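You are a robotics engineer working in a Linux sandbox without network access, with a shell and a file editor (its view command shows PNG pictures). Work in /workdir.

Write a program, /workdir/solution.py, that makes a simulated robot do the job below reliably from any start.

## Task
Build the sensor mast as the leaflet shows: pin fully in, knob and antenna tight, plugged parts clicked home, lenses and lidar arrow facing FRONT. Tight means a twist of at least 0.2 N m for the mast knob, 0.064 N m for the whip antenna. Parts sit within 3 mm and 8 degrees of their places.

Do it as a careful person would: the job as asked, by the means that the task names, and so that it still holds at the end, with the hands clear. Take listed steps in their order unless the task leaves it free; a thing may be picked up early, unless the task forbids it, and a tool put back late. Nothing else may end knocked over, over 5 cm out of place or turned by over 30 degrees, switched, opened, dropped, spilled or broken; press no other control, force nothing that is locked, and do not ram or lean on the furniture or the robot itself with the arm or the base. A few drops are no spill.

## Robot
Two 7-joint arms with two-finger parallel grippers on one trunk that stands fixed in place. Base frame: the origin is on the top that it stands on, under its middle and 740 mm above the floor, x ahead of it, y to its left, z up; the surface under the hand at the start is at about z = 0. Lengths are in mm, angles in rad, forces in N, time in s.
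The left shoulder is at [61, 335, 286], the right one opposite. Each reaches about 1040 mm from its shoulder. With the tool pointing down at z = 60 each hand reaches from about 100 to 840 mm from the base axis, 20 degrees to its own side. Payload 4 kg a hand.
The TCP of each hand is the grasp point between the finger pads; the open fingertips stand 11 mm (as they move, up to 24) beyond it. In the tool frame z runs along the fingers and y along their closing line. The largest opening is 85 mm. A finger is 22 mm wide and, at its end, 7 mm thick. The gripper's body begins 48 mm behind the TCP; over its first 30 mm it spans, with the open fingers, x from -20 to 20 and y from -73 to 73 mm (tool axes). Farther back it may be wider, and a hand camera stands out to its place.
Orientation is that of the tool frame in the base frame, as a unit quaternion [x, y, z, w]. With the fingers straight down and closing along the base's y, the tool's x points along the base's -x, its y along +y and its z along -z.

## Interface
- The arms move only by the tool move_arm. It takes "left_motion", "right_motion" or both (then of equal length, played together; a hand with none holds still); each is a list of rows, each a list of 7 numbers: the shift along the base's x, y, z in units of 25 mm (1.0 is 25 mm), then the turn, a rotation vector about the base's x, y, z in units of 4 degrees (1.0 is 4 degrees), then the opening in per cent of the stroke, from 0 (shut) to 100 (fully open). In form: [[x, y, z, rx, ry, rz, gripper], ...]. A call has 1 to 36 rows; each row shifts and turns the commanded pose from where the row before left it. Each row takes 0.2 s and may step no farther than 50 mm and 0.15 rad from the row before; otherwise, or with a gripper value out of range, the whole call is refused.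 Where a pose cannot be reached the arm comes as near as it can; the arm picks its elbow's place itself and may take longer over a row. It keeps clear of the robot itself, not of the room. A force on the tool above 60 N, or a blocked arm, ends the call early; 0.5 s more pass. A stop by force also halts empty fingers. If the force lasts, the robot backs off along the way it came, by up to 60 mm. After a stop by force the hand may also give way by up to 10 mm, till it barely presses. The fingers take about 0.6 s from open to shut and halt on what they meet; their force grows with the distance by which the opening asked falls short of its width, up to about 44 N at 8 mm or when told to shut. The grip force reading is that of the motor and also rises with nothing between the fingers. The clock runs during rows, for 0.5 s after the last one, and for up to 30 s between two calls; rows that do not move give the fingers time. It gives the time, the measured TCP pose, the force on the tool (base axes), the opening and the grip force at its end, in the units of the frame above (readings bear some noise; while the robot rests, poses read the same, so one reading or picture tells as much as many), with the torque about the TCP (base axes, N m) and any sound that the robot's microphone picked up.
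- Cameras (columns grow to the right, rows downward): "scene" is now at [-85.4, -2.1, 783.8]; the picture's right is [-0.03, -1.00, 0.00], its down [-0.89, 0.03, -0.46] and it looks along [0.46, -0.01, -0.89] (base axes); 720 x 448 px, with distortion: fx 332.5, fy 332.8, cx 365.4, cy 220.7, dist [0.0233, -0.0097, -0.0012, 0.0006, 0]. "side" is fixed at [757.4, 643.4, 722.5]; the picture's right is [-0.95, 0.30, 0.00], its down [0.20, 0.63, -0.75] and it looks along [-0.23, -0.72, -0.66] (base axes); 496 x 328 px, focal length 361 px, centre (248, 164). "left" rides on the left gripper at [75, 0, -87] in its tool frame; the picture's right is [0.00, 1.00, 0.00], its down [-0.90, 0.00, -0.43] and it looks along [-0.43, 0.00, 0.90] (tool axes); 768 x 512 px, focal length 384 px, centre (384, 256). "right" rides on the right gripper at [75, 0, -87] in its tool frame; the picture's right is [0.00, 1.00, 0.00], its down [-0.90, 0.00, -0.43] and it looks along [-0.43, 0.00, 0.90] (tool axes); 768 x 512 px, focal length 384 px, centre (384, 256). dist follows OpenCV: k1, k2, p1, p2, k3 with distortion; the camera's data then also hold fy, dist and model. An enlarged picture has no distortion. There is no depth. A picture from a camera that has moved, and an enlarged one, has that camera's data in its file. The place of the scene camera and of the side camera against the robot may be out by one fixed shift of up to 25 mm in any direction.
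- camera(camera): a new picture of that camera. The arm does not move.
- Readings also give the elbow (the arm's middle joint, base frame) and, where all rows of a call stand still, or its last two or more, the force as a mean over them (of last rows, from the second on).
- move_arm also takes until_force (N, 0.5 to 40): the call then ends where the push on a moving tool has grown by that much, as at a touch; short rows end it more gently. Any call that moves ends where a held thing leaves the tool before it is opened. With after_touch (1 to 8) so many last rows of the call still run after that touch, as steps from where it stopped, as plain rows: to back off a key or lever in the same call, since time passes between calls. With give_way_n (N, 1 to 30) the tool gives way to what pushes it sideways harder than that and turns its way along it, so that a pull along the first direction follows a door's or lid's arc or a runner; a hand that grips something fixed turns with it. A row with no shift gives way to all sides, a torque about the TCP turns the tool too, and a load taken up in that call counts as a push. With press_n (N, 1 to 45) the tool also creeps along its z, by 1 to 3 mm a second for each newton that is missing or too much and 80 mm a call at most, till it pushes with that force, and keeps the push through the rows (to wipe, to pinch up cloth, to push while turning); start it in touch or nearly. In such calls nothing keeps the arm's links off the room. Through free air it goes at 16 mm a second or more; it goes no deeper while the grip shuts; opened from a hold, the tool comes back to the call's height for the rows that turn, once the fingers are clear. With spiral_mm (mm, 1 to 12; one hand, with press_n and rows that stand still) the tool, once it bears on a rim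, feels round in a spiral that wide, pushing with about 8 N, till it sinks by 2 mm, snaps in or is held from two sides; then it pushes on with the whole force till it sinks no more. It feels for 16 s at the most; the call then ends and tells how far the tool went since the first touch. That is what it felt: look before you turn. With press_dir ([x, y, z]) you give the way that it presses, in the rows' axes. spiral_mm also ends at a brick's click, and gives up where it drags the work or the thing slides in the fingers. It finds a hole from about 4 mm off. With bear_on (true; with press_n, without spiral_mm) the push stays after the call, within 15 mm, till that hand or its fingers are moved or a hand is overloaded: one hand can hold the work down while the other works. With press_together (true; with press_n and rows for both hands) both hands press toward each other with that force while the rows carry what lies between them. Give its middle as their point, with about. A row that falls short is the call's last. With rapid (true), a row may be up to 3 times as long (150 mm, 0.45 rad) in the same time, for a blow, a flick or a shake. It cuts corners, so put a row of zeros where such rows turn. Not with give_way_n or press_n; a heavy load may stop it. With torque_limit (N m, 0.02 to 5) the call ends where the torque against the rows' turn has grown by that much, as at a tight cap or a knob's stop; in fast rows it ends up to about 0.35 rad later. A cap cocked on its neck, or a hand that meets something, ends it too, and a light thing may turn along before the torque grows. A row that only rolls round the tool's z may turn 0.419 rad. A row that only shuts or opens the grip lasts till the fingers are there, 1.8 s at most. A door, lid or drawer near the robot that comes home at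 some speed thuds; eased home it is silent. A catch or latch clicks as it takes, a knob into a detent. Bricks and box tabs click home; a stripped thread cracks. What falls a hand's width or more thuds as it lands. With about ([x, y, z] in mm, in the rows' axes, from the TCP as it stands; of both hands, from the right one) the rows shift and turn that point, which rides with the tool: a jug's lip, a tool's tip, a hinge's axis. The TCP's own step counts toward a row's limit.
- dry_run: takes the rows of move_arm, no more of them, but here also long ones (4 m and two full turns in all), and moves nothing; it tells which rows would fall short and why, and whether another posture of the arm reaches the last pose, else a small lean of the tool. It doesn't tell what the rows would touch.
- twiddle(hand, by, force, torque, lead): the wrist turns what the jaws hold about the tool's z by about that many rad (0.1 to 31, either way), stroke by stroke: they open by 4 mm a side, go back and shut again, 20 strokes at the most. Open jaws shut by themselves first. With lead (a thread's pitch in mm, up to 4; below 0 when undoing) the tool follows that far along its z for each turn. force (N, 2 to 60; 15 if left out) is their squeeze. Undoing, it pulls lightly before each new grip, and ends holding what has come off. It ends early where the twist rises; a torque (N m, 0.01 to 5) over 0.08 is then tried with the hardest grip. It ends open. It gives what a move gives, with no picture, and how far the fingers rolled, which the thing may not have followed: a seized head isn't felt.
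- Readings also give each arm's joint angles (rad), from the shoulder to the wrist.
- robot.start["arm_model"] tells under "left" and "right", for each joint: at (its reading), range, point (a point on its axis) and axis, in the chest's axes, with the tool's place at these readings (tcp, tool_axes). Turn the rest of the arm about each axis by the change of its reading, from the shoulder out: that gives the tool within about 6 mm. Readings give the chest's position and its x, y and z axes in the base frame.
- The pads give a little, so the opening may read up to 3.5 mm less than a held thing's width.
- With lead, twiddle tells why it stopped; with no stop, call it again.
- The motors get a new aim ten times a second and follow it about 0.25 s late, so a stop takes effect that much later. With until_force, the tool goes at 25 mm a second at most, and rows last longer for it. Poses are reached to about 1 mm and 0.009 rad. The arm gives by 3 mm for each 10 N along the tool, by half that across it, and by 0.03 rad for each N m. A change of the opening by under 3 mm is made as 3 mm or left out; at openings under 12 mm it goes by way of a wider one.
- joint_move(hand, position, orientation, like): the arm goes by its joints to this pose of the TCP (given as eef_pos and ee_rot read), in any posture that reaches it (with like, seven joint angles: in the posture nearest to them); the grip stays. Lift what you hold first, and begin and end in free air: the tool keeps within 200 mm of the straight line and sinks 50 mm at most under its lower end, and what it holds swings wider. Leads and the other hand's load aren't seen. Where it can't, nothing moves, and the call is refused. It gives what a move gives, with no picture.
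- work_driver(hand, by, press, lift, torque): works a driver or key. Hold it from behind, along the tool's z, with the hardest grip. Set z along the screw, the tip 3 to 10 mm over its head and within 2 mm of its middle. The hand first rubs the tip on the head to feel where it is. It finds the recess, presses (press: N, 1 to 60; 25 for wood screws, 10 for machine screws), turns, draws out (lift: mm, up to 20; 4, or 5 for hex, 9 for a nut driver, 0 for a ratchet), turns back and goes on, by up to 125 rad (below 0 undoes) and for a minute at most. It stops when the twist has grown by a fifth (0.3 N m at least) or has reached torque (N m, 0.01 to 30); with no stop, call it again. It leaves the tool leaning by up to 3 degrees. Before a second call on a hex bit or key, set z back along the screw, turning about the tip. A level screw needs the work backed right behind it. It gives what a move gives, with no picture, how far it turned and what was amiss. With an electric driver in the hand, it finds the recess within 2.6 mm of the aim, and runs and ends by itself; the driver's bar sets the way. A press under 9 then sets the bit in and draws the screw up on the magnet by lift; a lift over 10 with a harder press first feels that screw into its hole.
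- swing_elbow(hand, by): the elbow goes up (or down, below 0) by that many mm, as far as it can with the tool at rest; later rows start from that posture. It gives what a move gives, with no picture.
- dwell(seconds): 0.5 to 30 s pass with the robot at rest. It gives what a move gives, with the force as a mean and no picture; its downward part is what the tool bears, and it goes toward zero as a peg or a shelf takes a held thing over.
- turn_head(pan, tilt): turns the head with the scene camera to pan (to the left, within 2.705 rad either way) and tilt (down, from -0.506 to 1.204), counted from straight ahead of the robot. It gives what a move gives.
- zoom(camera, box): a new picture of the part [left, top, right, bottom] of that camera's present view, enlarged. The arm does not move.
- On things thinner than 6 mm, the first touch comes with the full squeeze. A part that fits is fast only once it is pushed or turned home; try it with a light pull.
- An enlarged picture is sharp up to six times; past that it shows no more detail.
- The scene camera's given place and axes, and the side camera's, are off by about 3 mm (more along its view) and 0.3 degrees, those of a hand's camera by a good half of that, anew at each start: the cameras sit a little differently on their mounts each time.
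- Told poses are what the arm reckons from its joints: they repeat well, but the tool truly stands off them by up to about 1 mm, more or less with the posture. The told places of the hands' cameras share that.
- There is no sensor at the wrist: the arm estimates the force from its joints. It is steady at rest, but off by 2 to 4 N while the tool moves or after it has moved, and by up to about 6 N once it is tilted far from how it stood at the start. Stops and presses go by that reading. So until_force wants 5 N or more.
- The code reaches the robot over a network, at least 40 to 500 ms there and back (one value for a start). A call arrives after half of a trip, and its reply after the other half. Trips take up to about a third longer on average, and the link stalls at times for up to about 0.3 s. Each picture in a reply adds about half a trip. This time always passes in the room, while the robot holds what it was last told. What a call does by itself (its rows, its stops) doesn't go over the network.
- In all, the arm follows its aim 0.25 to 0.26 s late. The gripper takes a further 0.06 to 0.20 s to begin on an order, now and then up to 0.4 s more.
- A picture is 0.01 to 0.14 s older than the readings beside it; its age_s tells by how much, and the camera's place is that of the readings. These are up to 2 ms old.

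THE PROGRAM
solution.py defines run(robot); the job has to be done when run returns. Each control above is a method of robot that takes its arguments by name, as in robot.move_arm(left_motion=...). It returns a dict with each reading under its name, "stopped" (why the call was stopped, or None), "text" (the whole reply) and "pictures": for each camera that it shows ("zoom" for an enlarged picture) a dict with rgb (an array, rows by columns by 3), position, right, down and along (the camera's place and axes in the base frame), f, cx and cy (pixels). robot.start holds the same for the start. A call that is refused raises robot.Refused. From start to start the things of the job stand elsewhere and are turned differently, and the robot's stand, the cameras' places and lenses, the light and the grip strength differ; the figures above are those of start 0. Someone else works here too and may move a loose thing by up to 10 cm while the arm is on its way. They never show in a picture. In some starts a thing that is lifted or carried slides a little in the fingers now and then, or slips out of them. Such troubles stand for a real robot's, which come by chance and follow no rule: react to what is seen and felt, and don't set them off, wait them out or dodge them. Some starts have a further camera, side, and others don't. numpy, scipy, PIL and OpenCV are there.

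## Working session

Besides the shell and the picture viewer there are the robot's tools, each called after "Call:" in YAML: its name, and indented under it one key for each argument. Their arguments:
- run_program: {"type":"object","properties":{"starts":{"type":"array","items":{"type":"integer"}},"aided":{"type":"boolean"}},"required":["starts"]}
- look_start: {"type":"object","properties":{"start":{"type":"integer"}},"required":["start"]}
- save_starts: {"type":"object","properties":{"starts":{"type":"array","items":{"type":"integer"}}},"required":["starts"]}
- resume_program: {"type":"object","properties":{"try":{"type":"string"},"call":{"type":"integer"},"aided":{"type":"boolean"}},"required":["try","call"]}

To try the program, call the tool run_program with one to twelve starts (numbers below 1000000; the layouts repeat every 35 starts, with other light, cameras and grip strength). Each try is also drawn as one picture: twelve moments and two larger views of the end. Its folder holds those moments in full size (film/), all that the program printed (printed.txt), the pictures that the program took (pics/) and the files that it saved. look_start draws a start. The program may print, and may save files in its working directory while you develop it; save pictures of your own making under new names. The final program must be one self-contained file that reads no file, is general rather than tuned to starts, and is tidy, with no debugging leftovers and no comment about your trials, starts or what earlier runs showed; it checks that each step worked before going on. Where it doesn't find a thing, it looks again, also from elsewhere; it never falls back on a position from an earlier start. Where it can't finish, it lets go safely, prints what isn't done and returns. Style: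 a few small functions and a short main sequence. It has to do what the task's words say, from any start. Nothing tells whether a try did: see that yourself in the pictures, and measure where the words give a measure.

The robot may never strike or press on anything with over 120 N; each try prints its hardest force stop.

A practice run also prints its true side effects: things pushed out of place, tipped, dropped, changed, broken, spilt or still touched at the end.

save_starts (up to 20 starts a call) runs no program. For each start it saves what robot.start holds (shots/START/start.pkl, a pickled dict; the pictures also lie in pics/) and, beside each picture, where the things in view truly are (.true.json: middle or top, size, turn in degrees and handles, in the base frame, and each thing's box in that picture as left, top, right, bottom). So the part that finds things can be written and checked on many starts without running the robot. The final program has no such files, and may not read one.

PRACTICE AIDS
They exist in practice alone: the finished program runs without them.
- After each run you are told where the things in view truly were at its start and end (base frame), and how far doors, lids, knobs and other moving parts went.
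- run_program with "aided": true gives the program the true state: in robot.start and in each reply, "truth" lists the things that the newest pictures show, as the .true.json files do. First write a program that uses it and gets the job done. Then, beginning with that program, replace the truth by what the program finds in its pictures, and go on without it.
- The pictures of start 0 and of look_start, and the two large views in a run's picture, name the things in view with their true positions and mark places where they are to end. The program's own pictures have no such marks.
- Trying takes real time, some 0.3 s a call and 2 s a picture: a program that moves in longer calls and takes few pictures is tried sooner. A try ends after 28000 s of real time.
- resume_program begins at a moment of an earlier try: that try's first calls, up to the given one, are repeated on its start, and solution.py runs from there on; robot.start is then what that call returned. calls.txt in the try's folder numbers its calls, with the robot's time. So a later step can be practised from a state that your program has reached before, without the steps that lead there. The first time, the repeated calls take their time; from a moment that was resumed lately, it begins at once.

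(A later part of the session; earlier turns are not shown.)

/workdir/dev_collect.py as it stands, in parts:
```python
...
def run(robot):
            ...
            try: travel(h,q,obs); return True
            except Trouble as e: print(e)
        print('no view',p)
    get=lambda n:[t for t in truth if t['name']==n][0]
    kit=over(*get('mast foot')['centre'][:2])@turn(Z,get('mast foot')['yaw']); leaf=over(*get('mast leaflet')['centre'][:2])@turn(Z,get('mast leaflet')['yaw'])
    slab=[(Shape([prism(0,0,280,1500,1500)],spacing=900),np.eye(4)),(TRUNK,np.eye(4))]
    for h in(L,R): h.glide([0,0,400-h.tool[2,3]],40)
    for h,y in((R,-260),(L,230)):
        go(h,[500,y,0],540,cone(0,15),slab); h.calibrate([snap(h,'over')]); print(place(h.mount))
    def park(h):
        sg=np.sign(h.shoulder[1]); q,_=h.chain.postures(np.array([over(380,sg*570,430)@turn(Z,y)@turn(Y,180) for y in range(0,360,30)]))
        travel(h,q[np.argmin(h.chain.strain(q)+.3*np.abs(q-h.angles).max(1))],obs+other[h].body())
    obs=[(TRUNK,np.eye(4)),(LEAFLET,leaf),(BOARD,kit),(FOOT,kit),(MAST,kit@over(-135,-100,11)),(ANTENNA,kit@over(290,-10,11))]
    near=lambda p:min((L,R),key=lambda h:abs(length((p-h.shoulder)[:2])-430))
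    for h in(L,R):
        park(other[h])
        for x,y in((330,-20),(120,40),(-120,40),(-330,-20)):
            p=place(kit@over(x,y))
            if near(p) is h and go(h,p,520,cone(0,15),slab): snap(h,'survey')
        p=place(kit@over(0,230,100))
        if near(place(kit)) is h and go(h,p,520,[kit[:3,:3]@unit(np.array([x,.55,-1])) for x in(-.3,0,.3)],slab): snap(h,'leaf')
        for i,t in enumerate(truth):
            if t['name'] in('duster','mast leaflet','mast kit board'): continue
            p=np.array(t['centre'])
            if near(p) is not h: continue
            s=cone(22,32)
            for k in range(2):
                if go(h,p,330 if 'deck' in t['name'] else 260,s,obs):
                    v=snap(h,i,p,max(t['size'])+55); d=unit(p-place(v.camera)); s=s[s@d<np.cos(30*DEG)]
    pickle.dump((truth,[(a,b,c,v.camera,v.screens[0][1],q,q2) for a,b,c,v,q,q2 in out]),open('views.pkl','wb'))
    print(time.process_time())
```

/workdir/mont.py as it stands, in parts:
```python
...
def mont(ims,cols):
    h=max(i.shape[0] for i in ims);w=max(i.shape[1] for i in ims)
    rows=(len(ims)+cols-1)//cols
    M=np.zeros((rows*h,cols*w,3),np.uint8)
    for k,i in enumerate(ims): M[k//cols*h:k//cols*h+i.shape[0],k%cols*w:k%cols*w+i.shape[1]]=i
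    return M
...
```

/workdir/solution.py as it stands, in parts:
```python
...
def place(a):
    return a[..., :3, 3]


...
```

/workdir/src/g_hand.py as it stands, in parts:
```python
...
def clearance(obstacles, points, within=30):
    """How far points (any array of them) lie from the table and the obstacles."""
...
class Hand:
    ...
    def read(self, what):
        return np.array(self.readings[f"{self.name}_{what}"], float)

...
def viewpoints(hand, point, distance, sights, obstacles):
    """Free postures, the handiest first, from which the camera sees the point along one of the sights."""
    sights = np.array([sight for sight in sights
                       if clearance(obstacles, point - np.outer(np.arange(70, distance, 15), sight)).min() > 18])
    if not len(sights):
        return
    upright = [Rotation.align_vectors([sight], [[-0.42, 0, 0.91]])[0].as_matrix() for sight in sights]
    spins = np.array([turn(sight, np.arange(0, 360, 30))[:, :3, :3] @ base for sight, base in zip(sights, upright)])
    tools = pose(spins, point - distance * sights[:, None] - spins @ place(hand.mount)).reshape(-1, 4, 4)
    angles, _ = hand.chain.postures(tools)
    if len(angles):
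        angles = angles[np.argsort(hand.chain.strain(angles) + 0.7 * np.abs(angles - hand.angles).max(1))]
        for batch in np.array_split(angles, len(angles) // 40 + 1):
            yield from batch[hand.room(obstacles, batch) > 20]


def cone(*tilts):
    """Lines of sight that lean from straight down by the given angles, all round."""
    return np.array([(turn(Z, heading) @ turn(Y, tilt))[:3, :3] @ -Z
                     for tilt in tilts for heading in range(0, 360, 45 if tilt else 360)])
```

View /workdir/runs/006_start10/film.png

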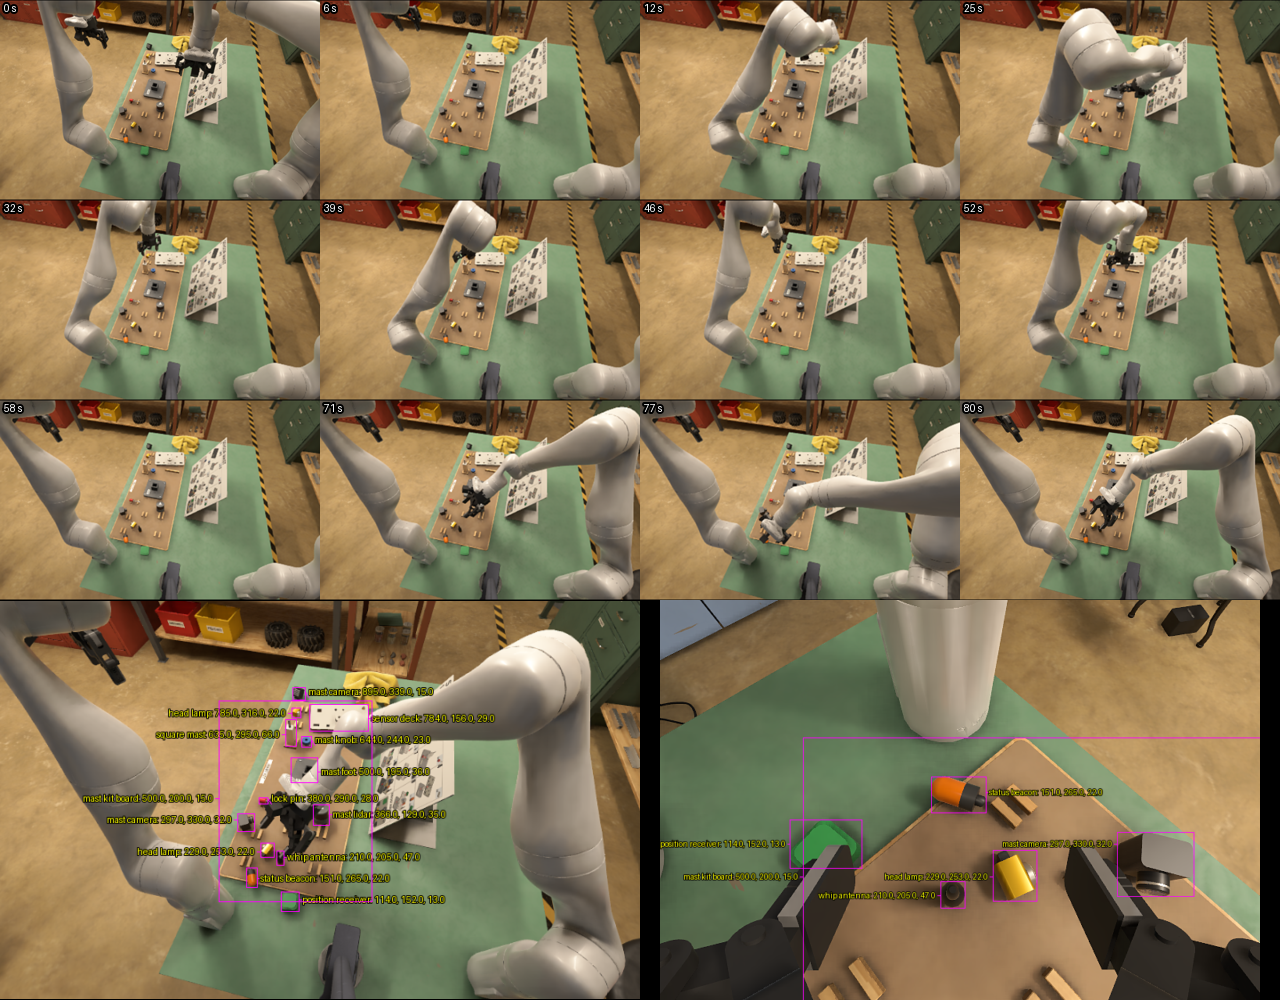

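```bash
cd /workdir; ls runs/006_start10 runs/006_start10/pics | head -70; cat mz.py mont.py; head -30 runs/006_start10/calls.txt | cut -c1-200
```

```text
runs/006_start10:
calls.txt
film
film.png
pics
printed.txt
solution.py
views.pkl

runs/006_start10/pics:
000_left.json
000_left.png
000_right.json
000_right.png
000_scene.json
000_scene.png
000_side.json
000_side.png
003_right.json
003_right.png
004_left.json
004_left.png
008_zoom.json
008_zoom.png
011_zoom.json
011_zoom.png
013_zoom.json
013_zoom.png
015_zoom.json
015_zoom.png
018_zoom.json
018_zoom.png
020_zoom.json
020_zoom.png
023_zoom.json
023_zoom.png
025_zoom.json
025_zoom.png
027_zoom.json
027_zoom.png
030_zoom.json
030_zoom.png
032_zoom.json
032_zoom.png
034_zoom.json
034_zoom.png
038_zoom.json
038_zoom.png
040_zoom.json
040_zoom.png
043_zoom.json
043_zoom.png
045_zoom.json
045_zoom.png
048_zoom.json
048_zoom.png
050_zoom.json
050_zoom.png
057_zoom.json
057_zoom.png
059_zoom.json
059_zoom.png
061_zoom.json
061_zoom.png
064_zoom.json
064_zoom.png
066_zoom.json
066_zoom.png
068_zoom.json
068_zoom.png
import cv2,glob,sys,os
from mont import mont
# mz.py run cols width idx...
run=glob.glob(f'runs/{sys.argv[1]}*')[0]; cols=int(sys.argv[2]); w=int(sys.argv[3])
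f=sorted(x for x in glob.glob(run+'/pics/*.png') if not os.path.basename(x).startswith('000'))
idx=eval('list('+sys.argv[4]+')') if len(sys.argv)>4 else range(len(f))
ims=[]
for i in idx:
    im=cv2.imread(f[i]); im=cv2.resize(im,(w,w*im.shape[0]//im.shape[1]),interpolation=cv2.INTER_AREA)
    cv2.putText(im,f'{i}:'+os.path.basename(f[i])[:3],(3,16),0,0.55,(0,255,255),1); ims.append(im)
cv2.imwrite('v/m.png',mont(ims,cols))
import pickle,cv2,numpy as np,sys
def mont(ims,cols):
    h=max(i.shape[0] for i in ims);w=max(i.shape[1] for i in ims)
    rows=(len(ims)+cols-1)//cols
    M=np.zeros((rows*h,cols*w,3),np.uint8)
    for k,i in enumerate(ims): M[k//cols*h:k//cols*h+i.shape[0],k%cols*w:k%cols*w+i.shape[1]]=i
    return M
if __name__=='__main__':
    ims=[]
    for s in sys.argv[3:]:
        d=pickle.load(open(f'shots/{s}/start.pkl','rb'))
        im=d['pictures'][sys.argv[1]]['rgb'][:,:,::-1].copy()
        cv2.putText(im,s,(5,25),0,1,(0,255,255),2); ims.append(im)
    cv2.imwrite('v/m.png',mont(ims,int(sys.argv[2])))
1 1.2 s move_arm
2 2.2 s move_arm
3 2.4 s camera
4 2.8 s camera
5 6.2 s joint_move
6 8.1 s joint_move
7 8.2 s zoom
8 12.3 s joint_move
9 12.5 s zoom
10 14.2 s joint_move
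11 14.3 s zoom
12 16.4 s joint_move
13 16.6 s zoom
14 18.8 s joint_move
15 18.9 s zoom
16 22.1 s joint_move
17 22.2 s zoom
18 24.7 s joint_move
19 24.8 s zoom
20 26.8 s joint_move
21 26.9 s zoom
22 29.1 s joint_move
23 29.2 s zoom
24 32.0 s joint_move
25 32.1 s zoom
26 34.4 s joint_move
27 34.6 s zoom
28 36.9 s joint_move
29 37.0 s zoom
30 39.2 s joint_move
```

```bash
cd /workdir && python3 - <<'E'
s=open('src/g_hand.py').read()
s=s.replace('''    sights = np.array([sight for sight in sights
                       if clearance(obstacles, point - np.outer(np.arange(70, distance, 15), sight)).min() > 18])
    if not len(sights):
''','''    if not len(sights):
''')
s=s.replace('''def cone(*tilts):''','''def open_sights(point, sights, obstacles):
    """The lines of sight to a point that nothing stands in."""
    return sights[clearance(obstacles, point - sights[:, None] * np.arange(70, 300, 15)[:, None]).min(1) > 18]


def cone(*tilts):''')
open('src/g_hand.py','w').write(s)
s=open('dev_collect.py').read()
s=s.replace("s=cone(22,32)","s=open_sights(p,cone(22,32),obs)").replace("; print(place(h.mount))","")
open('dev_collect.py','w').write(s)
E
cat src/*.py dev_collect.py > solution.py
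```

```text
(no output)
```

Call:
run_program:
  starts: [1,3,12,15,17,22,24,27,30,31,33,34]
  aided: true

```text
start 1: the program crashed; ended at 63 s after 32 calls; force stops 0; side effects: none; picture: runs/007_start1/film.png
truly, at the start (base frame, mm): square mast middle [695.0, -335.0, 66.0], turned 90.0 degrees; lock pin middle [691.0, -80.0, 28.0], turned 90.0 degrees; sensor deck middle [517.0, -438.0, 30.0], turned 90.0 degrees; mast lidar middle [515.0, -25.0, 38.0], turned 90.0 degrees; mast knob middle [630.0, -335.0, 23.0], turned 90.0 degrees; whip antenna middle [605.0, 90.0, 47.0], turned 90.0 degrees; mast camera middle [638.0, -599.0, 21.0], turned -11.0 degrees; mast camera middle [744.0, 187.0, 21.0], turned -79.0 degrees; head lamp middle [646.0, -524.0, 22.0], turned 113.0 degrees; head lamp middle [646.0, -20.0, 22.0], turned 134.0 degrees; position receiver middle [621.0, 136.0, 24.0], turned 173.0 degrees; status beacon middle [459.0, 126.0, 22.0], turned 55.0 degrees; mast leaflet middle [289.0, -239.0, 133.0], turned 92.0 degrees; mast foot middle [595.0, -200.0, 36.0], turned 90.0 degrees; mast kit board middle [600.0, -200.0, 15.0], turned 90.0 degrees; duster middle [456.0, -689.0, 17.0], its own corners [[428.0, -722.0, 1.0], [393.0, -599.0, 4.0], [422.0, -599.0, 1.0], [561.0, -733.0, 2.0]], 33% lying open
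truly, at the end (base frame, mm): square mast middle [695.0, -335.0, 66.0], turned 90.0 degrees; lock pin middle [691.0, -80.0, 28.0], turned 90.0 degrees; sensor deck middle [517.0, -438.0, 30.0], turned 90.0 degrees; mast lidar middle [515.0, -25.0, 38.0], turned 90.0 degrees; mast knob middle [630.0, -335.0, 23.0], turned 90.0 degrees; whip antenna middle [605.0, 90.0, 47.0], turned 90.0 degrees; mast camera middle [638.0, -599.0, 21.0], turned -11.0 degrees; mast camera middle [744.0, 187.0, 21.0], turned -79.0 degrees; head lamp middle [646.0, -524.0, 22.0], turned 113.0 degrees; head lamp middle [646.0, -20.0, 22.0], turned 134.0 degrees; position receiver middle [621.0, 136.0, 24.0], turned 173.0 degrees; status beacon middle [459.0, 126.0, 22.0], turned 55.0 degrees; duster middle [456.0, -689.0, 17.0], its own corners [[428.0, -722.0, 1.0], [393.0, -599.0, 4.0], [422.0, -599.0, 1.0], [561.0, -733.0, 2.0]], 33% lying open
Traceback (most recent call last):
  File "solution.py", line 746, in run
    if near(place(kit)) is h and go(h,p,520,[kit[:3,:3]@unit(np.array([x,.55,-1])) for x in(-.3,0,.3)],slab): snap(h,'leaf')
                                 ~~^^^^^^^^^^^^^^^^^^^^^^^^^^^^^^^^^^^^^^^^^^^^^^^^^^^^^^^^^^^^^^^^^^^^^^^^^
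  File "solution.py", line 725, in go
    for q in itertools.islice(viewpoints(h,np.array(p,float),d,s,obs),4):
             ~~~~~~~~~~~~~~~~^^^^^^^^^^^^^^^^^^^^^^^^^^^^^^^^^^^^^^^^^^^
  File "solution.py", line 698, in viewpoints
    tools = pose(spins, point - distance * sights[:, None] - spins @ place(hand.mount)).reshape(-1, 4, 4)
                                           ~~~~~~^^^^^^^^^
TypeError: list indices must be integers or slices, not tuple

start 3: the program crashed; ended at 50 s after 36 calls; force stops 0; side effects: none; picture: runs/007_start3/film.png
truly, at the start (base frame, mm): square mast middle [695.0, -335.0, 66.0], turned 90.0 degrees; lock pin middle [690.0, -80.0, 28.0], turned 90.0 degrees; sensor deck middle [517.0, -438.0, 30.0], turned 90.0 degrees; mast lidar middle [529.0, -60.0, 36.0], turned 46.0 degrees; mast knob middle [630.0, -335.0, 23.0], turned 90.0 degrees; whip antenna middle [605.0, 90.0, 47.0], turned 90.0 degrees; mast camera middle [745.0, -521.0, 32.0], turned -62.0 degrees; mast camera middle [451.0, 123.0, 32.0], turned 6.0 degrees; head lamp middle [681.0, -607.0, 11.0], turned -78.0 degrees; head lamp middle [734.0, 53.0, 22.0], turned 49.0 degrees; position receiver middle [610.0, 200.0, 13.0], turned -110.0 degrees; status beacon middle [508.0, 58.0, 22.0], turned -95.0 degrees; mast leaflet middle [297.0, -236.0, 133.0], turned 91.0 degrees; mast foot middle [595.0, -200.0, 36.0], turned 90.0 degrees; mast kit board middle [600.0, -200.0, 15.0], turned 90.0 degrees; duster middle [456.0, -689.0, 17.0], its own corners [[428.0, -722.0, 1.0], [393.0, -599.0, 4.0], [422.0, -599.0, 1.0], [561.0, -733.0, 2.0]], 33% lying open
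truly, at the end (base frame, mm): square mast middle [695.0, -335.0, 66.0], turned 90.0 degrees; lock pin middle [690.0, -80.0, 28.0], turned 90.0 degrees; sensor deck middle [517.0, -438.0, 30.0], turned 90.0 degrees; mast lidar middle [529.0, -60.0, 36.0], turned 46.0 degrees; mast knob middle [630.0, -335.0, 23.0], turned 90.0 degrees; whip antenna middle [605.0, 90.0, 47.0], turned 90.0 degrees; mast camera middle [745.0, -521.0, 32.0], turned -62.0 degrees; mast camera middle [451.0, 123.0, 32.0], turned 6.0 degrees; head lamp middle [681.0, -607.0, 11.0], turned -78.0 degrees; head lamp middle [734.0, 53.0, 22.0], turned 49.0 degrees; position receiver middle [610.0, 200.0, 13.0], turned -110.0 degrees; status beacon middle [508.0, 58.0, 22.0], turned -95.0 degrees; mast foot middle [595.0, -200.0, 36.0], turned 90.0 degrees; mast kit board middle [600.0, -200.0, 15.0], turned 90.0 degrees
Traceback (most recent call last):
  File "solution.py", line 746, in run
    if near(place(kit)) is h and go(h,p,520,[kit[:3,:3]@unit(np.array([x,.55,-1])) for x in(-.3,0,.3)],slab): snap(h,'leaf')
                                 ~~^^^^^^^^^^^^^^^^^^^^^^^^^^^^^^^^^^^^^^^^^^^^^^^^^^^^^^^^^^^^^^^^^^^^^^^^^
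  File "solution.py", line 725, in go
    for q in itertools.islice(viewpoints(h,np.array(p,float),d,s,obs),4):
             ~~~~~~~~~~~~~~~~^^^^^^^^^^^^^^^^^^^^^^^^^^^^^^^^^^^^^^^^^^^
  File "solution.py", line 698, in viewpoints
    tools = pose(spins, point - distance * sights[:, None] - spins @ place(hand.mount)).reshape(-1, 4, 4)
                                           ~~~~~~^^^^^^^^^
TypeError: list indices must be integers or slices, not tuple

start 12: the program crashed; ended at 59 s after 40 calls; force stops 0; side effects: none; picture: runs/007_start12/film.png
truly, at the start (base frame, mm): square mast middle [645.0, -285.0, 66.0], turned 90.0 degrees; lock pin middle [641.0, -30.0, 28.0], turned 90.0 degrees; sensor deck middle [467.0, -388.0, 30.0], turned 90.0 degrees; mast lidar middle [465.0, 25.0, 38.0], turned 90.0 degrees; mast knob middle [592.0, -294.0, 23.0], turned -72.0 degrees; whip antenna middle [555.0, 140.0, 47.0], turned 90.0 degrees; mast camera middle [694.0, -431.0, 32.0], turned 10.0 degrees; mast camera middle [621.0, 247.0, 21.0], turned -147.0 degrees; head lamp middle [635.0, -540.0, 11.0], turned 80.0 degrees; head lamp middle [536.0, 86.0, 22.0], turned 175.0 degrees; position receiver middle [482.0, 223.0, 14.0], turned -140.0 degrees; status beacon middle [591.0, 118.0, 22.0], turned -160.0 degrees; mast leaflet middle [268.0, -213.0, 133.0], turned 90.0 degrees; duster middle [406.0, -639.0, 17.0], its own corners [[378.0, -672.0, 1.0], [343.0, -549.0, 4.0], [372.0, -549.0, 1.0], [511.0, -683.0, 2.0]], 33% lying open; mast foot middle [545.0, -150.0, 36.0], turned 90.0 degrees; mast kit board middle [550.0, -150.0, 15.0], turned 90.0 degrees
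truly, at the end (base frame, mm): square mast middle [645.0, -285.0, 66.0], turned 90.0 degrees; lock pin middle [641.0, -30.0, 28.0], turned 90.0 degrees; sensor deck middle [467.0, -388.0, 30.0], turned 90.0 degrees; mast lidar middle [465.0, 25.0, 38.0], turned 90.0 degrees; mast knob middle [592.0, -294.0, 23.0], turned -72.0 degrees; whip antenna middle [555.0, 140.0, 47.0], turned 90.0 degrees; mast camera middle [694.0, -431.0, 32.0], turned 10.0 degrees; mast camera middle [621.0, 247.0, 21.0], turned -147.0 degrees; head lamp middle [635.0, -540.0, 11.0], turned 80.0 degrees; head lamp middle [536.0, 86.0, 22.0], turned 175.0 degrees; position receiver middle [482.0, 223.0, 14.0], turned -140.0 degrees; status beacon middle [591.0, 118.0, 22.0], turned -160.0 degrees; mast foot middle [545.0, -150.0, 36.0], turned 90.0 degrees; mast kit board middle [550.0, -150.0, 15.0], turned 90.0 degrees; mast leaflet middle [268.0, -213.0, 133.0], turned 90.0 degrees
Traceback (most recent call last):
  File "solution.py", line 746, in run
    if near(place(kit)) is h and go(h,p,520,[kit[:3,:3]@unit(np.array([x,.55,-1])) for x in(-.3,0,.3)],slab): snap(h,'leaf')
                                 ~~^^^^^^^^^^^^^^^^^^^^^^^^^^^^^^^^^^^^^^^^^^^^^^^^^^^^^^^^^^^^^^^^^^^^^^^^^
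  File "solution.py", line 725, in go
    for q in itertools.islice(viewpoints(h,np.array(p,float),d,s,obs),4):
             ~~~~~~~~~~~~~~~~^^^^^^^^^^^^^^^^^^^^^^^^^^^^^^^^^^^^^^^^^^^
  File "solution.py", line 698, in viewpoints
    tools = pose(spins, point - distance * sights[:, None] - spins @ place(hand.mount)).reshape(-1, 4, 4)
                                           ~~~~~~^^^^^^^^^
TypeError: list indices must be integers or slices, not tuple

start 15: the program crashed; ended at 19 s after 13 calls; force stops 0; side effects: none; picture: runs/007_start15/film.png
truly, at the start (base frame, mm): square mast middle [635.0, 295.0, 66.0], turned -180.0 degrees; lock pin middle [380.0, 291.0, 28.0], turned 180.0 degrees; sensor deck middle [738.0, 117.0, 30.0], turned -180.0 degrees; mast lidar middle [325.0, 115.0, 38.0], turned -180.0 degrees; mast knob middle [621.0, 223.0, 23.0], turned -137.0 degrees; whip antenna middle [210.0, 205.0, 47.0], turned -180.0 degrees; mast camera middle [770.0, 251.0, 31.0], turned 146.0 degrees; mast camera middle [161.0, 323.0, 32.0], turned 83.0 degrees; head lamp middle [735.0, 223.0, 22.0], turned -148.0 degrees; head lamp middle [212.0, 318.0, 22.0], turned 177.0 degrees; position receiver middle [153.0, 148.0, 24.0], turned 124.0 degrees; status beacon middle [247.0, 85.0, 22.0], turned -43.0 degrees; mast leaflet middle [482.0, -87.0, 133.0], turned 178.0 degrees; mast foot middle [500.0, 195.0, 36.0], turned -180.0 degrees; mast kit board middle [500.0, 200.0, 15.0], turned -180.0 degrees
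truly, at the end (base frame, mm): square mast middle [635.0, 295.0, 66.0], turned -180.0 degrees; lock pin middle [380.0, 291.0, 28.0], turned 180.0 degrees; sensor deck middle [738.0, 117.0, 30.0], turned -180.0 degrees; mast lidar middle [325.0, 115.0, 38.0], turned -180.0 degrees; mast knob middle [621.0, 223.0, 23.0], turned -137.0 degrees; whip antenna middle [210.0, 205.0, 47.0], turned -180.0 degrees; mast camera middle [770.0, 251.0, 31.0], turned 146.0 degrees; mast camera middle [161.0, 323.0, 32.0], turned 83.0 degrees; head lamp middle [735.0, 223.0, 22.0], turned -148.0 degrees; head lamp middle [212.0, 318.0, 22.0], turned 177.0 degrees; position receiver middle [153.0, 148.0, 24.0], turned 124.0 degrees; status beacon middle [247.0, 85.0, 22.0], turned -43.0 degrees; mast foot middle [500.0, 195.0, 36.0], turned -180.0 degrees; mast kit board middle [500.0, 200.0, 15.0], turned -180.0 degrees
Traceback (most recent call last):
  File "solution.py", line 746, in run
    if near(place(kit)) is h and go(h,p,520,[kit[:3,:3]@unit(np.array([x,.55,-1])) for x in(-.3,0,.3)],slab): snap(h,'leaf')
                                 ~~^^^^^^^^^^^^^^^^^^^^^^^^^^^^^^^^^^^^^^^^^^^^^^^^^^^^^^^^^^^^^^^^^^^^^^^^^
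  File "solution.py", line 725, in go
    for q in itertools.islice(viewpoints(h,np.array(p,float),d,s,obs),4):
             ~~~~~~~~~~~~~~~~^^^^^^^^^^^^^^^^^^^^^^^^^^^^^^^^^^^^^^^^^^^
  File "solution.py", line 698, in viewpoints
    tools = pose(spins, point - distance * sights[:, None] - spins @ place(hand.mount)).reshape(-1, 4, 4)
                                           ~~~~~~^^^^^^^^^
TypeError: list indices must be integers or slices, not tuple

start 17: the program crashed; ended at 47 s after 32 calls; force stops 0; side effects: none; picture: runs/007_start17/film.png
truly, at the start (base frame, mm): square mast middle [695.0, -335.0, 66.0], turned 90.0 degrees; lock pin middle [691.0, -80.0, 28.0], turned 90.0 degrees; sensor deck middle [517.0, -438.0, 30.0], turned 90.0 degrees; mast lidar middle [512.0, -69.0, 36.0], turned 56.0 degrees; mast knob middle [630.0, -335.0, 23.0], turned 90.0 degrees; whip antenna middle [605.0, 90.0, 47.0], turned 90.0 degrees; mast camera middle [659.0, -502.0, 32.0], turned 0.0 degrees; mast camera middle [734.0, 119.0, 32.0], turned -99.0 degrees; head lamp middle [759.0, -438.0, 22.0], turned -37.0 degrees; head lamp middle [560.0, 144.0, 22.0], turned -42.0 degrees; position receiver middle [659.0, 175.0, 14.0], turned 27.0 degrees; status beacon middle [704.0, -42.0, 22.0], turned 90.0 degrees; mast leaflet middle [291.0, -260.0, 133.0], turned 84.0 degrees; mast foot middle [595.0, -200.0, 36.0], turned 90.0 degrees; mast kit board middle [600.0, -200.0, 15.0], turned 90.0 degrees; duster middle [456.0, -689.0, 17.0], its own corners [[428.0, -722.0, 1.0], [393.0, -599.0, 4.0], [422.0, -599.0, 1.0], [561.0, -733.0, 2.0]], 33% lying open
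truly, at the end (base frame, mm): square mast middle [695.0, -335.0, 66.0], turned 90.0 degrees; lock pin middle [691.0, -80.0, 28.0], turned 90.0 degrees; sensor deck middle [517.0, -438.0, 30.0], turned 90.0 degrees; mast lidar middle [512.0, -69.0, 36.0], turned 56.0 degrees; mast knob middle [630.0, -335.0, 23.0], turned 90.0 degrees; whip antenna middle [605.0, 90.0, 47.0], turned 90.0 degrees; mast camera middle [659.0, -502.0, 32.0], turned 0.0 degrees; mast camera middle [734.0, 119.0, 32.0], turned -99.0 degrees; head lamp middle [759.0, -438.0, 22.0], turned -37.0 degrees; head lamp middle [560.0, 144.0, 22.0], turned -42.0 degrees; position receiver middle [659.0, 175.0, 14.0], turned 27.0 degrees; status beacon middle [704.0, -42.0, 22.0], turned 90.0 degrees; mast leaflet middle [291.0, -260.0, 133.0], turned 84.0 degrees; duster middle [456.0, -689.0, 17.0], its own corners [[428.0, -722.0, 1.0], [393.0, -599.0, 4.0], [422.0, -599.0, 1.0], [561.0, -733.0, 2.0]], 33% lying open
Traceback (most recent call last):
  File "solution.py", line 746, in run
    if near(place(kit)) is h and go(h,p,520,[kit[:3,:3]@unit(np.array([x,.55,-1])) for x in(-.3,0,.3)],slab): snap(h,'leaf')
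                                 ~~^^^^^^^^^^^^^^^^^^^^^^^^^^^^^^^^^^^^^^^^^^^^^^^^^^^^^^^^^^^^^^^^^^^^^^^^^
  File "solution.py", line 725, in go
    for q in itertools.islice(viewpoints(h,np.array(p,float),d,s,obs),4):
             ~~~~~~~~~~~~~~~~^^^^^^^^^^^^^^^^^^^^^^^^^^^^^^^^^^^^^^^^^^^
  File "solution.py", line 698, in viewpoints
    tools = pose(spins, point - distance * sights[:, None] - spins @ place(hand.mount)).reshape(-1, 4, 4)
                                           ~~~~~~^^^^^^^^^
TypeError: list indices must be integers or slices, not tuple

start 22: the program crashed; ended at 37 s after 28 calls; force stops 0; side effects: none; picture: runs/007_start22/film.png
truly, at the start (base frame, mm): square mast middle [658.0, -28.0, 66.0], turned 135.0 degrees; lock pin middle [474.0, 149.0, 28.0], turned 135.0 degrees; sensor deck middle [605.0, -227.0, 30.0], turned 135.0 degrees; mast lidar middle [336.0, 38.0, 37.0], turned 119.0 degrees; mast knob middle [636.0, -78.0, 23.0], turned 13.0 degrees; whip antenna middle [294.0, 209.0, 47.0], turned 135.0 degrees; mast camera middle [808.0, -248.0, 21.0], turned 28.0 degrees; mast camera middle [191.0, 129.0, 33.0], turned -134.0 degrees; head lamp middle [702.0, -117.0, 22.0], turned -144.0 degrees; head lamp middle [251.0, 224.0, 22.0], turned 156.0 degrees; position receiver middle [296.0, 116.0, 24.0], turned 160.0 degrees; status beacon middle [338.0, 227.0, 22.0], turned 91.0 degrees; mast leaflet middle [288.0, -222.0, 133.0], turned 142.0 degrees; mast foot middle [491.0, -4.0, 36.0], turned 135.0 degrees; mast kit board middle [495.0, 0.0, 15.0], turned 135.0 degrees; duster middle [739.0, -448.0, 17.0], its own corners [[742.0, -491.0, 1.0], [631.0, -429.0, 4.0], [651.0, -409.0, 1.0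], [844.0, -404.0, 2.0]], 33% lying open
truly, at the end (base frame, mm): square mast middle [658.0, -28.0, 66.0], turned 135.0 degrees; lock pin middle [474.0, 149.0, 28.0], turned 135.0 degrees; sensor deck middle [605.0, -227.0, 30.0], turned 135.0 degrees; mast lidar middle [336.0, 38.0, 37.0], turned 119.0 degrees; mast knob middle [636.0, -78.0, 23.0], turned 13.0 degrees; whip antenna middle [294.0, 209.0, 47.0], turned 135.0 degrees; mast camera middle [808.0, -248.0, 21.0], turned 28.0 degrees; mast camera middle [191.0, 129.0, 33.0], turned -134.0 degrees; head lamp middle [702.0, -117.0, 22.0], turned -144.0 degrees; head lamp middle [251.0, 224.0, 22.0], turned 156.0 degrees; position receiver middle [296.0, 116.0, 24.0], turned 160.0 degrees; status beacon middle [338.0, 227.0, 22.0], turned 91.0 degrees; mast foot middle [491.0, -4.0, 36.0], turned 135.0 degrees
Traceback (most recent call last):
  File "solution.py", line 746, in run
    if near(place(kit)) is h and go(h,p,520,[kit[:3,:3]@unit(np.array([x,.55,-1])) for x in(-.3,0,.3)],slab): snap(h,'leaf')
                                 ~~^^^^^^^^^^^^^^^^^^^^^^^^^^^^^^^^^^^^^^^^^^^^^^^^^^^^^^^^^^^^^^^^^^^^^^^^^
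  File "solution.py", line 725, in go
    for q in itertools.islice(viewpoints(h,np.array(p,float),d,s,obs),4):
             ~~~~~~~~~~~~~~~~^^^^^^^^^^^^^^^^^^^^^^^^^^^^^^^^^^^^^^^^^^^
  File "solution.py", line 698, in viewpoints
    tools = pose(spins, point - distance * sights[:, None] - spins @ place(hand.mount)).reshape(-1, 4, 4)
                                           ~~~~~~^^^^^^^^^
TypeError: list indices must be integers or slices, not tuple

start 24: the program crashed; ended at 17 s after 11 calls; force stops 0; side effects: none; picture: runs/007_start24/film.png
truly, at the start (base frame, mm): square mast middle [595.0, -135.0, 66.0], turned 90.0 degrees; lock pin middle [591.0, 120.0, 28.0], turned 90.0 degrees; sensor deck middle [417.0, -238.0, 30.0], turned 90.0 degrees; mast lidar middle [391.0, 198.0, 36.0], turned -116.0 degrees; mast knob middle [530.0, -135.0, 23.0], turned 90.0 degrees; whip antenna middle [505.0, 290.0, 47.0], turned 90.0 degrees; mast camera middle [524.0, -382.0, 21.0], turned 155.0 degrees; mast camera middle [634.0, 253.0, 26.0], turned 144.0 degrees; head lamp middle [547.0, -275.0, 22.0], turned -138.0 degrees; head lamp middle [315.0, 294.0, 18.0], turned -176.0 degrees; position receiver middle [437.0, 383.0, 14.0], turned -54.0 degrees; status beacon middle [550.0, 253.0, 22.0], turned 176.0 degrees; mast foot middle [495.0, 0.0, 36.0], turned 90.0 degrees; duster middle [356.0, -489.0, 17.0], its own corners [[328.0, -522.0, 1.0], [293.0, -399.0, 4.0], [322.0, -399.0, 1.0], [461.0, -533.0, 2.0]], 33% lying open; mast leaflet middle [183.0, 25.0, 133.0], turned 97.0 degrees; mast kit board middle [500.0, 0.0, 15.0], turned 90.0 degrees
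truly, at the end (base frame, mm): square mast middle [595.0, -135.0, 66.0], turned 90.0 degrees; lock pin middle [591.0, 120.0, 28.0], turned 90.0 degrees; sensor deck middle [417.0, -238.0, 30.0], turned 90.0 degrees; mast lidar middle [391.0, 198.0, 36.0], turned -116.0 degrees; mast knob middle [530.0, -135.0, 23.0], turned 90.0 degrees; whip antenna middle [505.0, 290.0, 47.0], turned 90.0 degrees; mast camera middle [524.0, -382.0, 21.0], turned 155.0 degrees; mast camera middle [634.0, 253.0, 26.0], turned 144.0 degrees; head lamp middle [547.0, -275.0, 22.0], turned -138.0 degrees; head lamp middle [315.0, 294.0, 18.0], turned -176.0 degrees; position receiver middle [437.0, 383.0, 14.0], turned -54.0 degrees; status beacon middle [550.0, 253.0, 22.0], turned 176.0 degrees; mast leaflet middle [183.0, 25.0, 133.0], turned 97.0 degrees; duster middle [356.0, -489.0, 17.0], its own corners [[328.0, -522.0, 1.0], [293.0, -399.0, 4.0], [322.0, -399.0, 1.0], [461.0, -533.0, 2.0]], 33% lying open; mast foot middle [495.0, 0.0, 36.0], turned 90.0 degrees
Traceback (most recent call last):
  File "solution.py", line 746, in run
    if near(place(kit)) is h and go(h,p,520,[kit[:3,:3]@unit(np.array([x,.55,-1])) for x in(-.3,0,.3)],slab): snap(h,'leaf')
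                                 ~~^^^^^^^^^^^^^^^^^^^^^^^^^^^^^^^^^^^^^^^^^^^^^^^^^^^^^^^^^^^^^^^^^^^^^^^^^
  File "solution.py", line 725, in go
    for q in itertools.islice(viewpoints(h,np.array(p,float),d,s,obs),4):
             ~~~~~~~~~~~~~~~~^^^^^^^^^^^^^^^^^^^^^^^^^^^^^^^^^^^^^^^^^^^
  File "solution.py", line 698, in viewpoints
    tools = pose(spins, point - distance * sights[:, None] - spins @ place(hand.mount)).reshape(-1, 4, 4)
                                           ~~~~~~^^^^^^^^^
TypeError: list indices must be integers or slices, not tuple

start 27: the program crashed; ended at 19 s after 13 calls; force stops 0; side effects: none; picture: runs/007_start27/film.png
truly, at the start (base frame, mm): square mast middle [635.0, 295.0, 66.0], turned -180.0 degrees; lock pin middle [380.0, 291.0, 28.0], turned 180.0 degrees; sensor deck middle [738.0, 117.0, 30.0], turned 180.0 degrees; mast lidar middle [325.0, 115.0, 38.0], turned 180.0 degrees; mast knob middle [635.0, 230.0, 23.0], turned 180.0 degrees; whip antenna middle [210.0, 205.0, 47.0], turned 180.0 degrees; mast camera middle [800.0, 255.0, 32.0], turned 110.0 degrees; mast camera middle [103.0, 82.0, 20.0], turned 121.0 degrees; head lamp middle [792.0, 367.0, 20.0], turned 110.0 degrees; head lamp middle [255.0, 332.0, 22.0], turned -22.0 degrees; position receiver middle [114.0, 201.0, 13.0], turned 92.0 degrees; status beacon middle [335.0, 358.0, 22.0], turned -149.0 degrees; mast leaflet middle [448.0, -114.0, 133.0], turned -169.0 degrees; mast foot middle [500.0, 195.0, 36.0], turned 180.0 degrees; mast kit board middle [500.0, 200.0, 15.0], turned 180.0 degrees
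truly, at the end (base frame, mm): square mast middle [635.0, 295.0, 66.0], turned -180.0 degrees; lock pin middle [380.0, 291.0, 28.0], turned 180.0 degrees; sensor deck middle [738.0, 117.0, 30.0], turned 180.0 degrees; mast lidar middle [325.0, 115.0, 38.0], turned 180.0 degrees; mast knob middle [635.0, 230.0, 23.0], turned 180.0 degrees; whip antenna middle [210.0, 205.0, 47.0], turned 180.0 degrees; mast camera middle [800.0, 255.0, 32.0], turned 110.0 degrees; mast camera middle [103.0, 82.0, 20.0], turned 121.0 degrees; head lamp middle [792.0, 367.0, 20.0], turned 110.0 degrees; head lamp middle [255.0, 332.0, 22.0], turned -22.0 degrees; position receiver middle [114.0, 201.0, 13.0], turned 92.0 degrees; status beacon middle [335.0, 358.0, 22.0], turned -149.0 degrees; mast foot middle [500.0, 195.0, 36.0], turned 180.0 degrees; mast kit board middle [500.0, 200.0, 15.0], turned 180.0 degrees
Traceback (most recent call last):
  File "solution.py", line 746, in run
    if near(place(kit)) is h and go(h,p,520,[kit[:3,:3]@unit(np.array([x,.55,-1])) for x in(-.3,0,.3)],slab): snap(h,'leaf')
                                 ~~^^^^^^^^^^^^^^^^^^^^^^^^^^^^^^^^^^^^^^^^^^^^^^^^^^^^^^^^^^^^^^^^^^^^^^^^^
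  File "solution.py", line 725, in go
    for q in itertools.islice(viewpoints(h,np.array(p,float),d,s,obs),4):
             ~~~~~~~~~~~~~~~~^^^^^^^^^^^^^^^^^^^^^^^^^^^^^^^^^^^^^^^^^^^
  File "solution.py", line 698, in viewpoints
    tools = pose(spins, point - distance * sights[:, None] - spins @ place(hand.mount)).reshape(-1, 4, 4)
                                           ~~~~~~^^^^^^^^^
TypeError: list indices must be integers or slices, not tuple

start 30: the program crashed; ended at 17 s after 13 calls; force stops 0; side effects: none; picture: runs/007_start30/film.png
truly, at the start (base frame, mm): square mast middle [635.0, 295.0, 66.0], turned -180.0 degrees; lock pin middle [380.0, 291.0, 28.0], turned 180.0 degrees; sensor deck middle [738.0, 117.0, 30.0], turned -180.0 degrees; mast lidar middle [325.0, 115.0, 38.0], turned 180.0 degrees; mast knob middle [635.0, 230.0, 23.0], turned -180.0 degrees; whip antenna middle [210.0, 205.0, 47.0], turned -180.0 degrees; mast camera middle [768.0, 305.0, 32.0], turned 90.0 degrees; mast camera middle [58.0, 233.0, 21.0], turned -65.0 degrees; head lamp middle [748.0, 359.0, 22.0], turned 78.0 degrees; head lamp middle [197.0, 388.0, 13.0], turned 93.0 degrees; position receiver middle [267.0, 219.0, 24.0], turned 78.0 degrees; status beacon middle [179.0, 160.0, 22.0], turned -66.0 degrees; mast leaflet middle [419.0, -105.0, 133.0], turned -172.0 degrees; mast foot middle [500.0, 195.0, 36.0], turned 180.0 degrees; mast kit board middle [500.0, 200.0, 15.0], turned 180.0 degrees
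truly, at the end (base frame, mm): square mast middle [635.0, 295.0, 66.0], turned -180.0 degrees; lock pin middle [380.0, 291.0, 28.0], turned 180.0 degrees; sensor deck middle [738.0, 117.0, 30.0], turned -180.0 degrees; mast lidar middle [325.0, 115.0, 38.0], turned 180.0 degrees; mast knob middle [635.0, 230.0, 23.0], turned -180.0 degrees; whip antenna middle [210.0, 205.0, 47.0], turned -180.0 degrees; mast camera middle [768.0, 305.0, 32.0], turned 90.0 degrees; mast camera middle [58.0, 233.0, 21.0], turned -65.0 degrees; head lamp middle [748.0, 359.0, 22.0], turned 78.0 degrees; head lamp middle [197.0, 388.0, 13.0], turned 93.0 degrees; position receiver middle [267.0, 219.0, 24.0], turned 78.0 degrees; status beacon middle [179.0, 160.0, 22.0], turned -66.0 degrees; mast foot middle [500.0, 195.0, 36.0], turned 180.0 degrees; mast kit board middle [500.0, 200.0, 15.0], turned 180.0 degrees
Traceback (most recent call last):
  File "solution.py", line 746, in run
    if near(place(kit)) is h and go(h,p,520,[kit[:3,:3]@unit(np.array([x,.55,-1])) for x in(-.3,0,.3)],slab): snap(h,'leaf')
                                 ~~^^^^^^^^^^^^^^^^^^^^^^^^^^^^^^^^^^^^^^^^^^^^^^^^^^^^^^^^^^^^^^^^^^^^^^^^^
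  File "solution.py", line 725, in go
    for q in itertools.islice(viewpoints(h,np.array(p,float),d,s,obs),4):
             ~~~~~~~~~~~~~~~~^^^^^^^^^^^^^^^^^^^^^^^^^^^^^^^^^^^^^^^^^^^
  File "solution.py", line 698, in viewpoints
    tools = pose(spins, point - distance * sights[:, None] - spins @ place(hand.mount)).reshape(-1, 4, 4)
                                           ~~~~~~^^^^^^^^^
TypeError: list indices must be integers or slices, not tuple

start 31: the program crashed; ended at 49 s after 32 calls; force stops 0; side effects: none; picture: runs/007_start31/film.png
truly, at the start (base frame, mm): square mast middle [658.0, -28.0, 66.0], turned 135.0 degrees; lock pin middle [474.0, 149.0, 28.0], turned 135.0 degrees; sensor deck middle [605.0, -227.0, 30.0], turned 135.0 degrees; mast lidar middle [311.0, 64.0, 38.0], turned 135.0 degrees; mast knob middle [610.0, -97.0, 23.0], turned 138.0 degrees; whip antenna middle [293.0, 209.0, 47.0], turned 135.0 degrees; mast camera middle [736.0, -118.0, 32.0], turned -133.0 degrees; mast camera middle [347.0, 232.0, 32.0], turned 7.0 degrees; head lamp middle [848.0, -185.0, 13.0], turned -48.0 degrees; head lamp middle [307.0, 346.0, 11.0], turned -48.0 degrees; position receiver middle [485.0, 258.0, 14.0], turned -78.0 degrees; status beacon middle [269.0, 23.0, 22.0], turned -61.0 degrees; mast leaflet middle [254.0, -196.0, 133.0], turned 127.0 degrees; mast foot middle [491.0, -4.0, 36.0], turned 135.0 degrees; mast kit board middle [495.0, 0.0, 15.0], turned 135.0 degrees
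truly, at the end (base frame, mm): square mast middle [658.0, -28.0, 66.0], turned 135.0 degrees; lock pin middle [474.0, 149.0, 28.0], turned 135.0 degrees; sensor deck middle [605.0, -227.0, 30.0], turned 135.0 degrees; mast lidar middle [311.0, 64.0, 38.0], turned 135.0 degrees; mast knob middle [610.0, -97.0, 23.0], turned 138.0 degrees; whip antenna middle [293.0, 209.0, 47.0], turned 135.0 degrees; mast camera middle [736.0, -118.0, 32.0], turned -133.0 degrees; mast camera middle [347.0, 232.0, 32.0], turned 7.0 degrees; head lamp middle [848.0, -185.0, 13.0], turned -48.0 degrees; head lamp middle [307.0, 346.0, 11.0], turned -48.0 degrees; position receiver middle [485.0, 258.0, 14.0], turned -78.0 degrees; status beacon middle [269.0, 23.0, 22.0], turned -61.0 degrees; mast foot middle [491.0, -4.0, 36.0], turned 135.0 degrees
Traceback (most recent call last):
  File "solution.py", line 746, in run
    if near(place(kit)) is h and go(h,p,520,[kit[:3,:3]@unit(np.array([x,.55,-1])) for x in(-.3,0,.3)],slab): snap(h,'leaf')
                                 ~~^^^^^^^^^^^^^^^^^^^^^^^^^^^^^^^^^^^^^^^^^^^^^^^^^^^^^^^^^^^^^^^^^^^^^^^^^
  File "solution.py", line 725, in go
    for q in itertools.islice(viewpoints(h,np.array(p,float),d,s,obs),4):
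             ~~~~~~~~~~~~~~~~^^^^^^^^^^^^^^^^^^^^^^^^^^^^^^^^^^^^^^^^^^^
  File "solution.py", line 698, in viewpoints
    tools = pose(spins, point - distance * sights[:, None] - spins @ place(hand.mount)).reshape(-1, 4, 4)
                                           ~~~~~~^^^^^^^^^
TypeError: list indices must be integers or slices, not tuple

start 33: the program crashed; ended at 44 s after 28 calls; force stops 0; side effects: none; picture: runs/007_start33/film.png
truly, at the start (base frame, mm): square mast middle [587.0, -28.0, 66.0], turned 135.0 degrees; lock pin middle [403.0, 149.0, 28.0], turned 135.0 degrees; sensor deck middle [574.0, -199.0, 28.0], turned -137.0 degrees; mast lidar middle [240.0, 64.0, 38.0], turned 135.0 degrees; mast knob middle [541.0, -74.0, 23.0], turned 135.0 degrees; whip antenna middle [223.0, 209.0, 47.0], turned 135.0 degrees; mast camera middle [769.0, -243.0, 18.0], turned 55.0 degrees; mast camera middle [112.0, 139.0, 32.0], turned -19.0 degrees; head lamp middle [671.0, -67.0, 22.0], turned -122.0 degrees; head lamp middle [301.0, 278.0, 22.0], turned 117.0 degrees; position receiver middle [238.0, 370.0, 13.0], turned 138.0 degrees; status beacon middle [142.0, 94.0, 22.0], turned -158.0 degrees; mast leaflet middle [211.0, -194.0, 133.0], turned 135.0 degrees; mast foot middle [421.0, -4.0, 36.0], turned 135.0 degrees; mast kit board middle [424.0, 0.0, 15.0], turned 135.0 degrees
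truly, at the end (base frame, mm): square mast middle [587.0, -28.0, 66.0], turned 135.0 degrees; lock pin middle [403.0, 149.0, 28.0], turned 135.0 degrees; sensor deck middle [574.0, -199.0, 28.0], turned -137.0 degrees; mast lidar middle [240.0, 64.0, 38.0], turned 135.0 degrees; mast knob middle [541.0, -74.0, 23.0], turned 135.0 degrees; whip antenna middle [223.0, 209.0, 47.0], turned 135.0 degrees; mast camera middle [769.0, -243.0, 18.0], turned 55.0 degrees; mast camera middle [112.0, 139.0, 32.0], turned -19.0 degrees; head lamp middle [671.0, -67.0, 22.0], turned -122.0 degrees; head lamp middle [301.0, 278.0, 22.0], turned 117.0 degrees; position receiver middle [238.0, 370.0, 13.0], turned 138.0 degrees; status beacon middle [142.0, 94.0, 22.0], turned -158.0 degrees; mast foot middle [421.0, -4.0, 36.0], turned 135.0 degrees
Traceback (most recent call last):
  File "solution.py", line 746, in run
    if near(place(kit)) is h and go(h,p,520,[kit[:3,:3]@unit(np.array([x,.55,-1])) for x in(-.3,0,.3)],slab): snap(h,'leaf')
                                 ~~^^^^^^^^^^^^^^^^^^^^^^^^^^^^^^^^^^^^^^^^^^^^^^^^^^^^^^^^^^^^^^^^^^^^^^^^^
  File "solution.py", line 725, in go
    for q in itertools.islice(viewpoints(h,np.array(p,float),d,s,obs),4):
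             ~~~~~~~~~~~~~~~~^^^^^^^^^^^^^^^^^^^^^^^^^^^^^^^^^^^^^^^^^^^
  File "solution.py", line 698, in viewpoints
    tools = pose(spins, point - distance * sights[:, None] - spins @ place(hand.mount)).reshape(-1, 4, 4)
                                           ~~~~~~^^^^^^^^^
TypeError: list indices must be integers or slices, not tuple

start 34: the program crashed; ended at 17 s after 13 calls; force stops 0; side effects: none; picture: runs/007_start34/film.png
truly, at the start (base frame, mm): square mast middle [635.0, 295.0, 66.0], turned -180.0 degrees; lock pin middle [380.0, 291.0, 28.0], turned -180.0 degrees; sensor deck middle [738.0, 117.0, 30.0], turned -180.0 degrees; mast lidar middle [325.0, 115.0, 38.0], turned -180.0 degrees; mast knob middle [635.0, 230.0, 23.0], turned -180.0 degrees; whip antenna middle [210.0, 205.0, 47.0], turned -180.0 degrees; mast camera middle [729.0, 239.0, 32.0], turned -22.0 degrees; mast camera middle [142.0, 118.0, 32.0], turned -106.0 degrees; head lamp middle [867.0, 234.0, 20.0], turned 0.0 degrees; head lamp middle [149.0, 180.0, 22.0], turned 140.0 degrees; position receiver middle [273.0, 177.0, 24.0], turned -180.0 degrees; status beacon middle [211.0, 254.0, 22.0], turned -165.0 degrees; mast leaflet middle [392.0, -100.0, 133.0], turned -171.0 degrees; mast foot middle [500.0, 195.0, 36.0], turned -180.0 degrees; mast kit board middle [500.0, 200.0, 15.0], turned -180.0 degrees
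truly, at the end (base frame, mm): square mast middle [635.0, 295.0, 66.0], turned -180.0 degrees; lock pin middle [380.0, 291.0, 28.0], turned -180.0 degrees; sensor deck middle [738.0, 117.0, 30.0], turned -180.0 degrees; mast lidar middle [325.0, 115.0, 38.0], turned -180.0 degrees; mast knob middle [635.0, 230.0, 23.0], turned -180.0 degrees; whip antenna middle [210.0, 205.0, 47.0], turned -180.0 degrees; mast camera middle [729.0, 239.0, 32.0], turned -22.0 degrees; mast camera middle [142.0, 118.0, 32.0], turned -106.0 degrees; head lamp middle [867.0, 234.0, 20.0], turned 0.0 degrees; head lamp middle [149.0, 180.0, 22.0], turned 140.0 degrees; position receiver middle [273.0, 177.0, 24.0], turned -180.0 degrees; status beacon middle [211.0, 254.0, 22.0], turned -165.0 degrees; mast foot middle [500.0, 195.0, 36.0], turned -180.0 degrees; mast kit board middle [500.0, 200.0, 15.0], turned -180.0 degrees
Traceback (most recent call last):
  File "solution.py", line 746, in run
    if near(place(kit)) is h and go(h,p,520,[kit[:3,:3]@unit(np.array([x,.55,-1])) for x in(-.3,0,.3)],slab): snap(h,'leaf')
                                 ~~^^^^^^^^^^^^^^^^^^^^^^^^^^^^^^^^^^^^^^^^^^^^^^^^^^^^^^^^^^^^^^^^^^^^^^^^^
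  File "solution.py", line 725, in go
    for q in itertools.islice(viewpoints(h,np.array(p,float),d,s,obs),4):
             ~~~~~~~~~~~~~~~~^^^^^^^^^^^^^^^^^^^^^^^^^^^^^^^^^^^^^^^^^^^
  File "solution.py", line 698, in viewpoints
    tools = pose(spins, point - distance * sights[:, None] - spins @ place(hand.mount)).reshape(-1, 4, 4)
                                           ~~~~~~^^^^^^^^^
TypeError: list indices must be integers or slices, not tuple
```

```bash
cd /workdir && df -h . | tail -1; du -sh runs; sed -i 's/\[kit\[:3,:3\]@unit(np.array(\[x,.55,-1\])) for x in(-.3,0,.3)\]/np.array([kit[:3,:3]@unit(np.array([x,.55,-1])) for x in(-.3,0,.3)])/' dev_collect.py; cat runs/007_start1/pics/004_right.json; python3 - <<'E'
import cv2,glob
from mont import mont
ims=[]
for s in (1,22,30,24):
    f=[x for x in sorted(glob.glob(f'runs/007_start{s}/pics/*.png')) if 'zoom' not in x and '/000' not in x]
    ims+=[cv2.resize(cv2.imread(x),(480,320),interpolation=cv2.INTER_AREA) for x in (f+f)[:3]]
cv2.imwrite('v/m.png',mont(ims,3))
E
```

```text
/dev/vda        252G  2.1G   80G   3% /
462M	runscat: runs/007_start1/pics/004_right.json: No such file or directory
```

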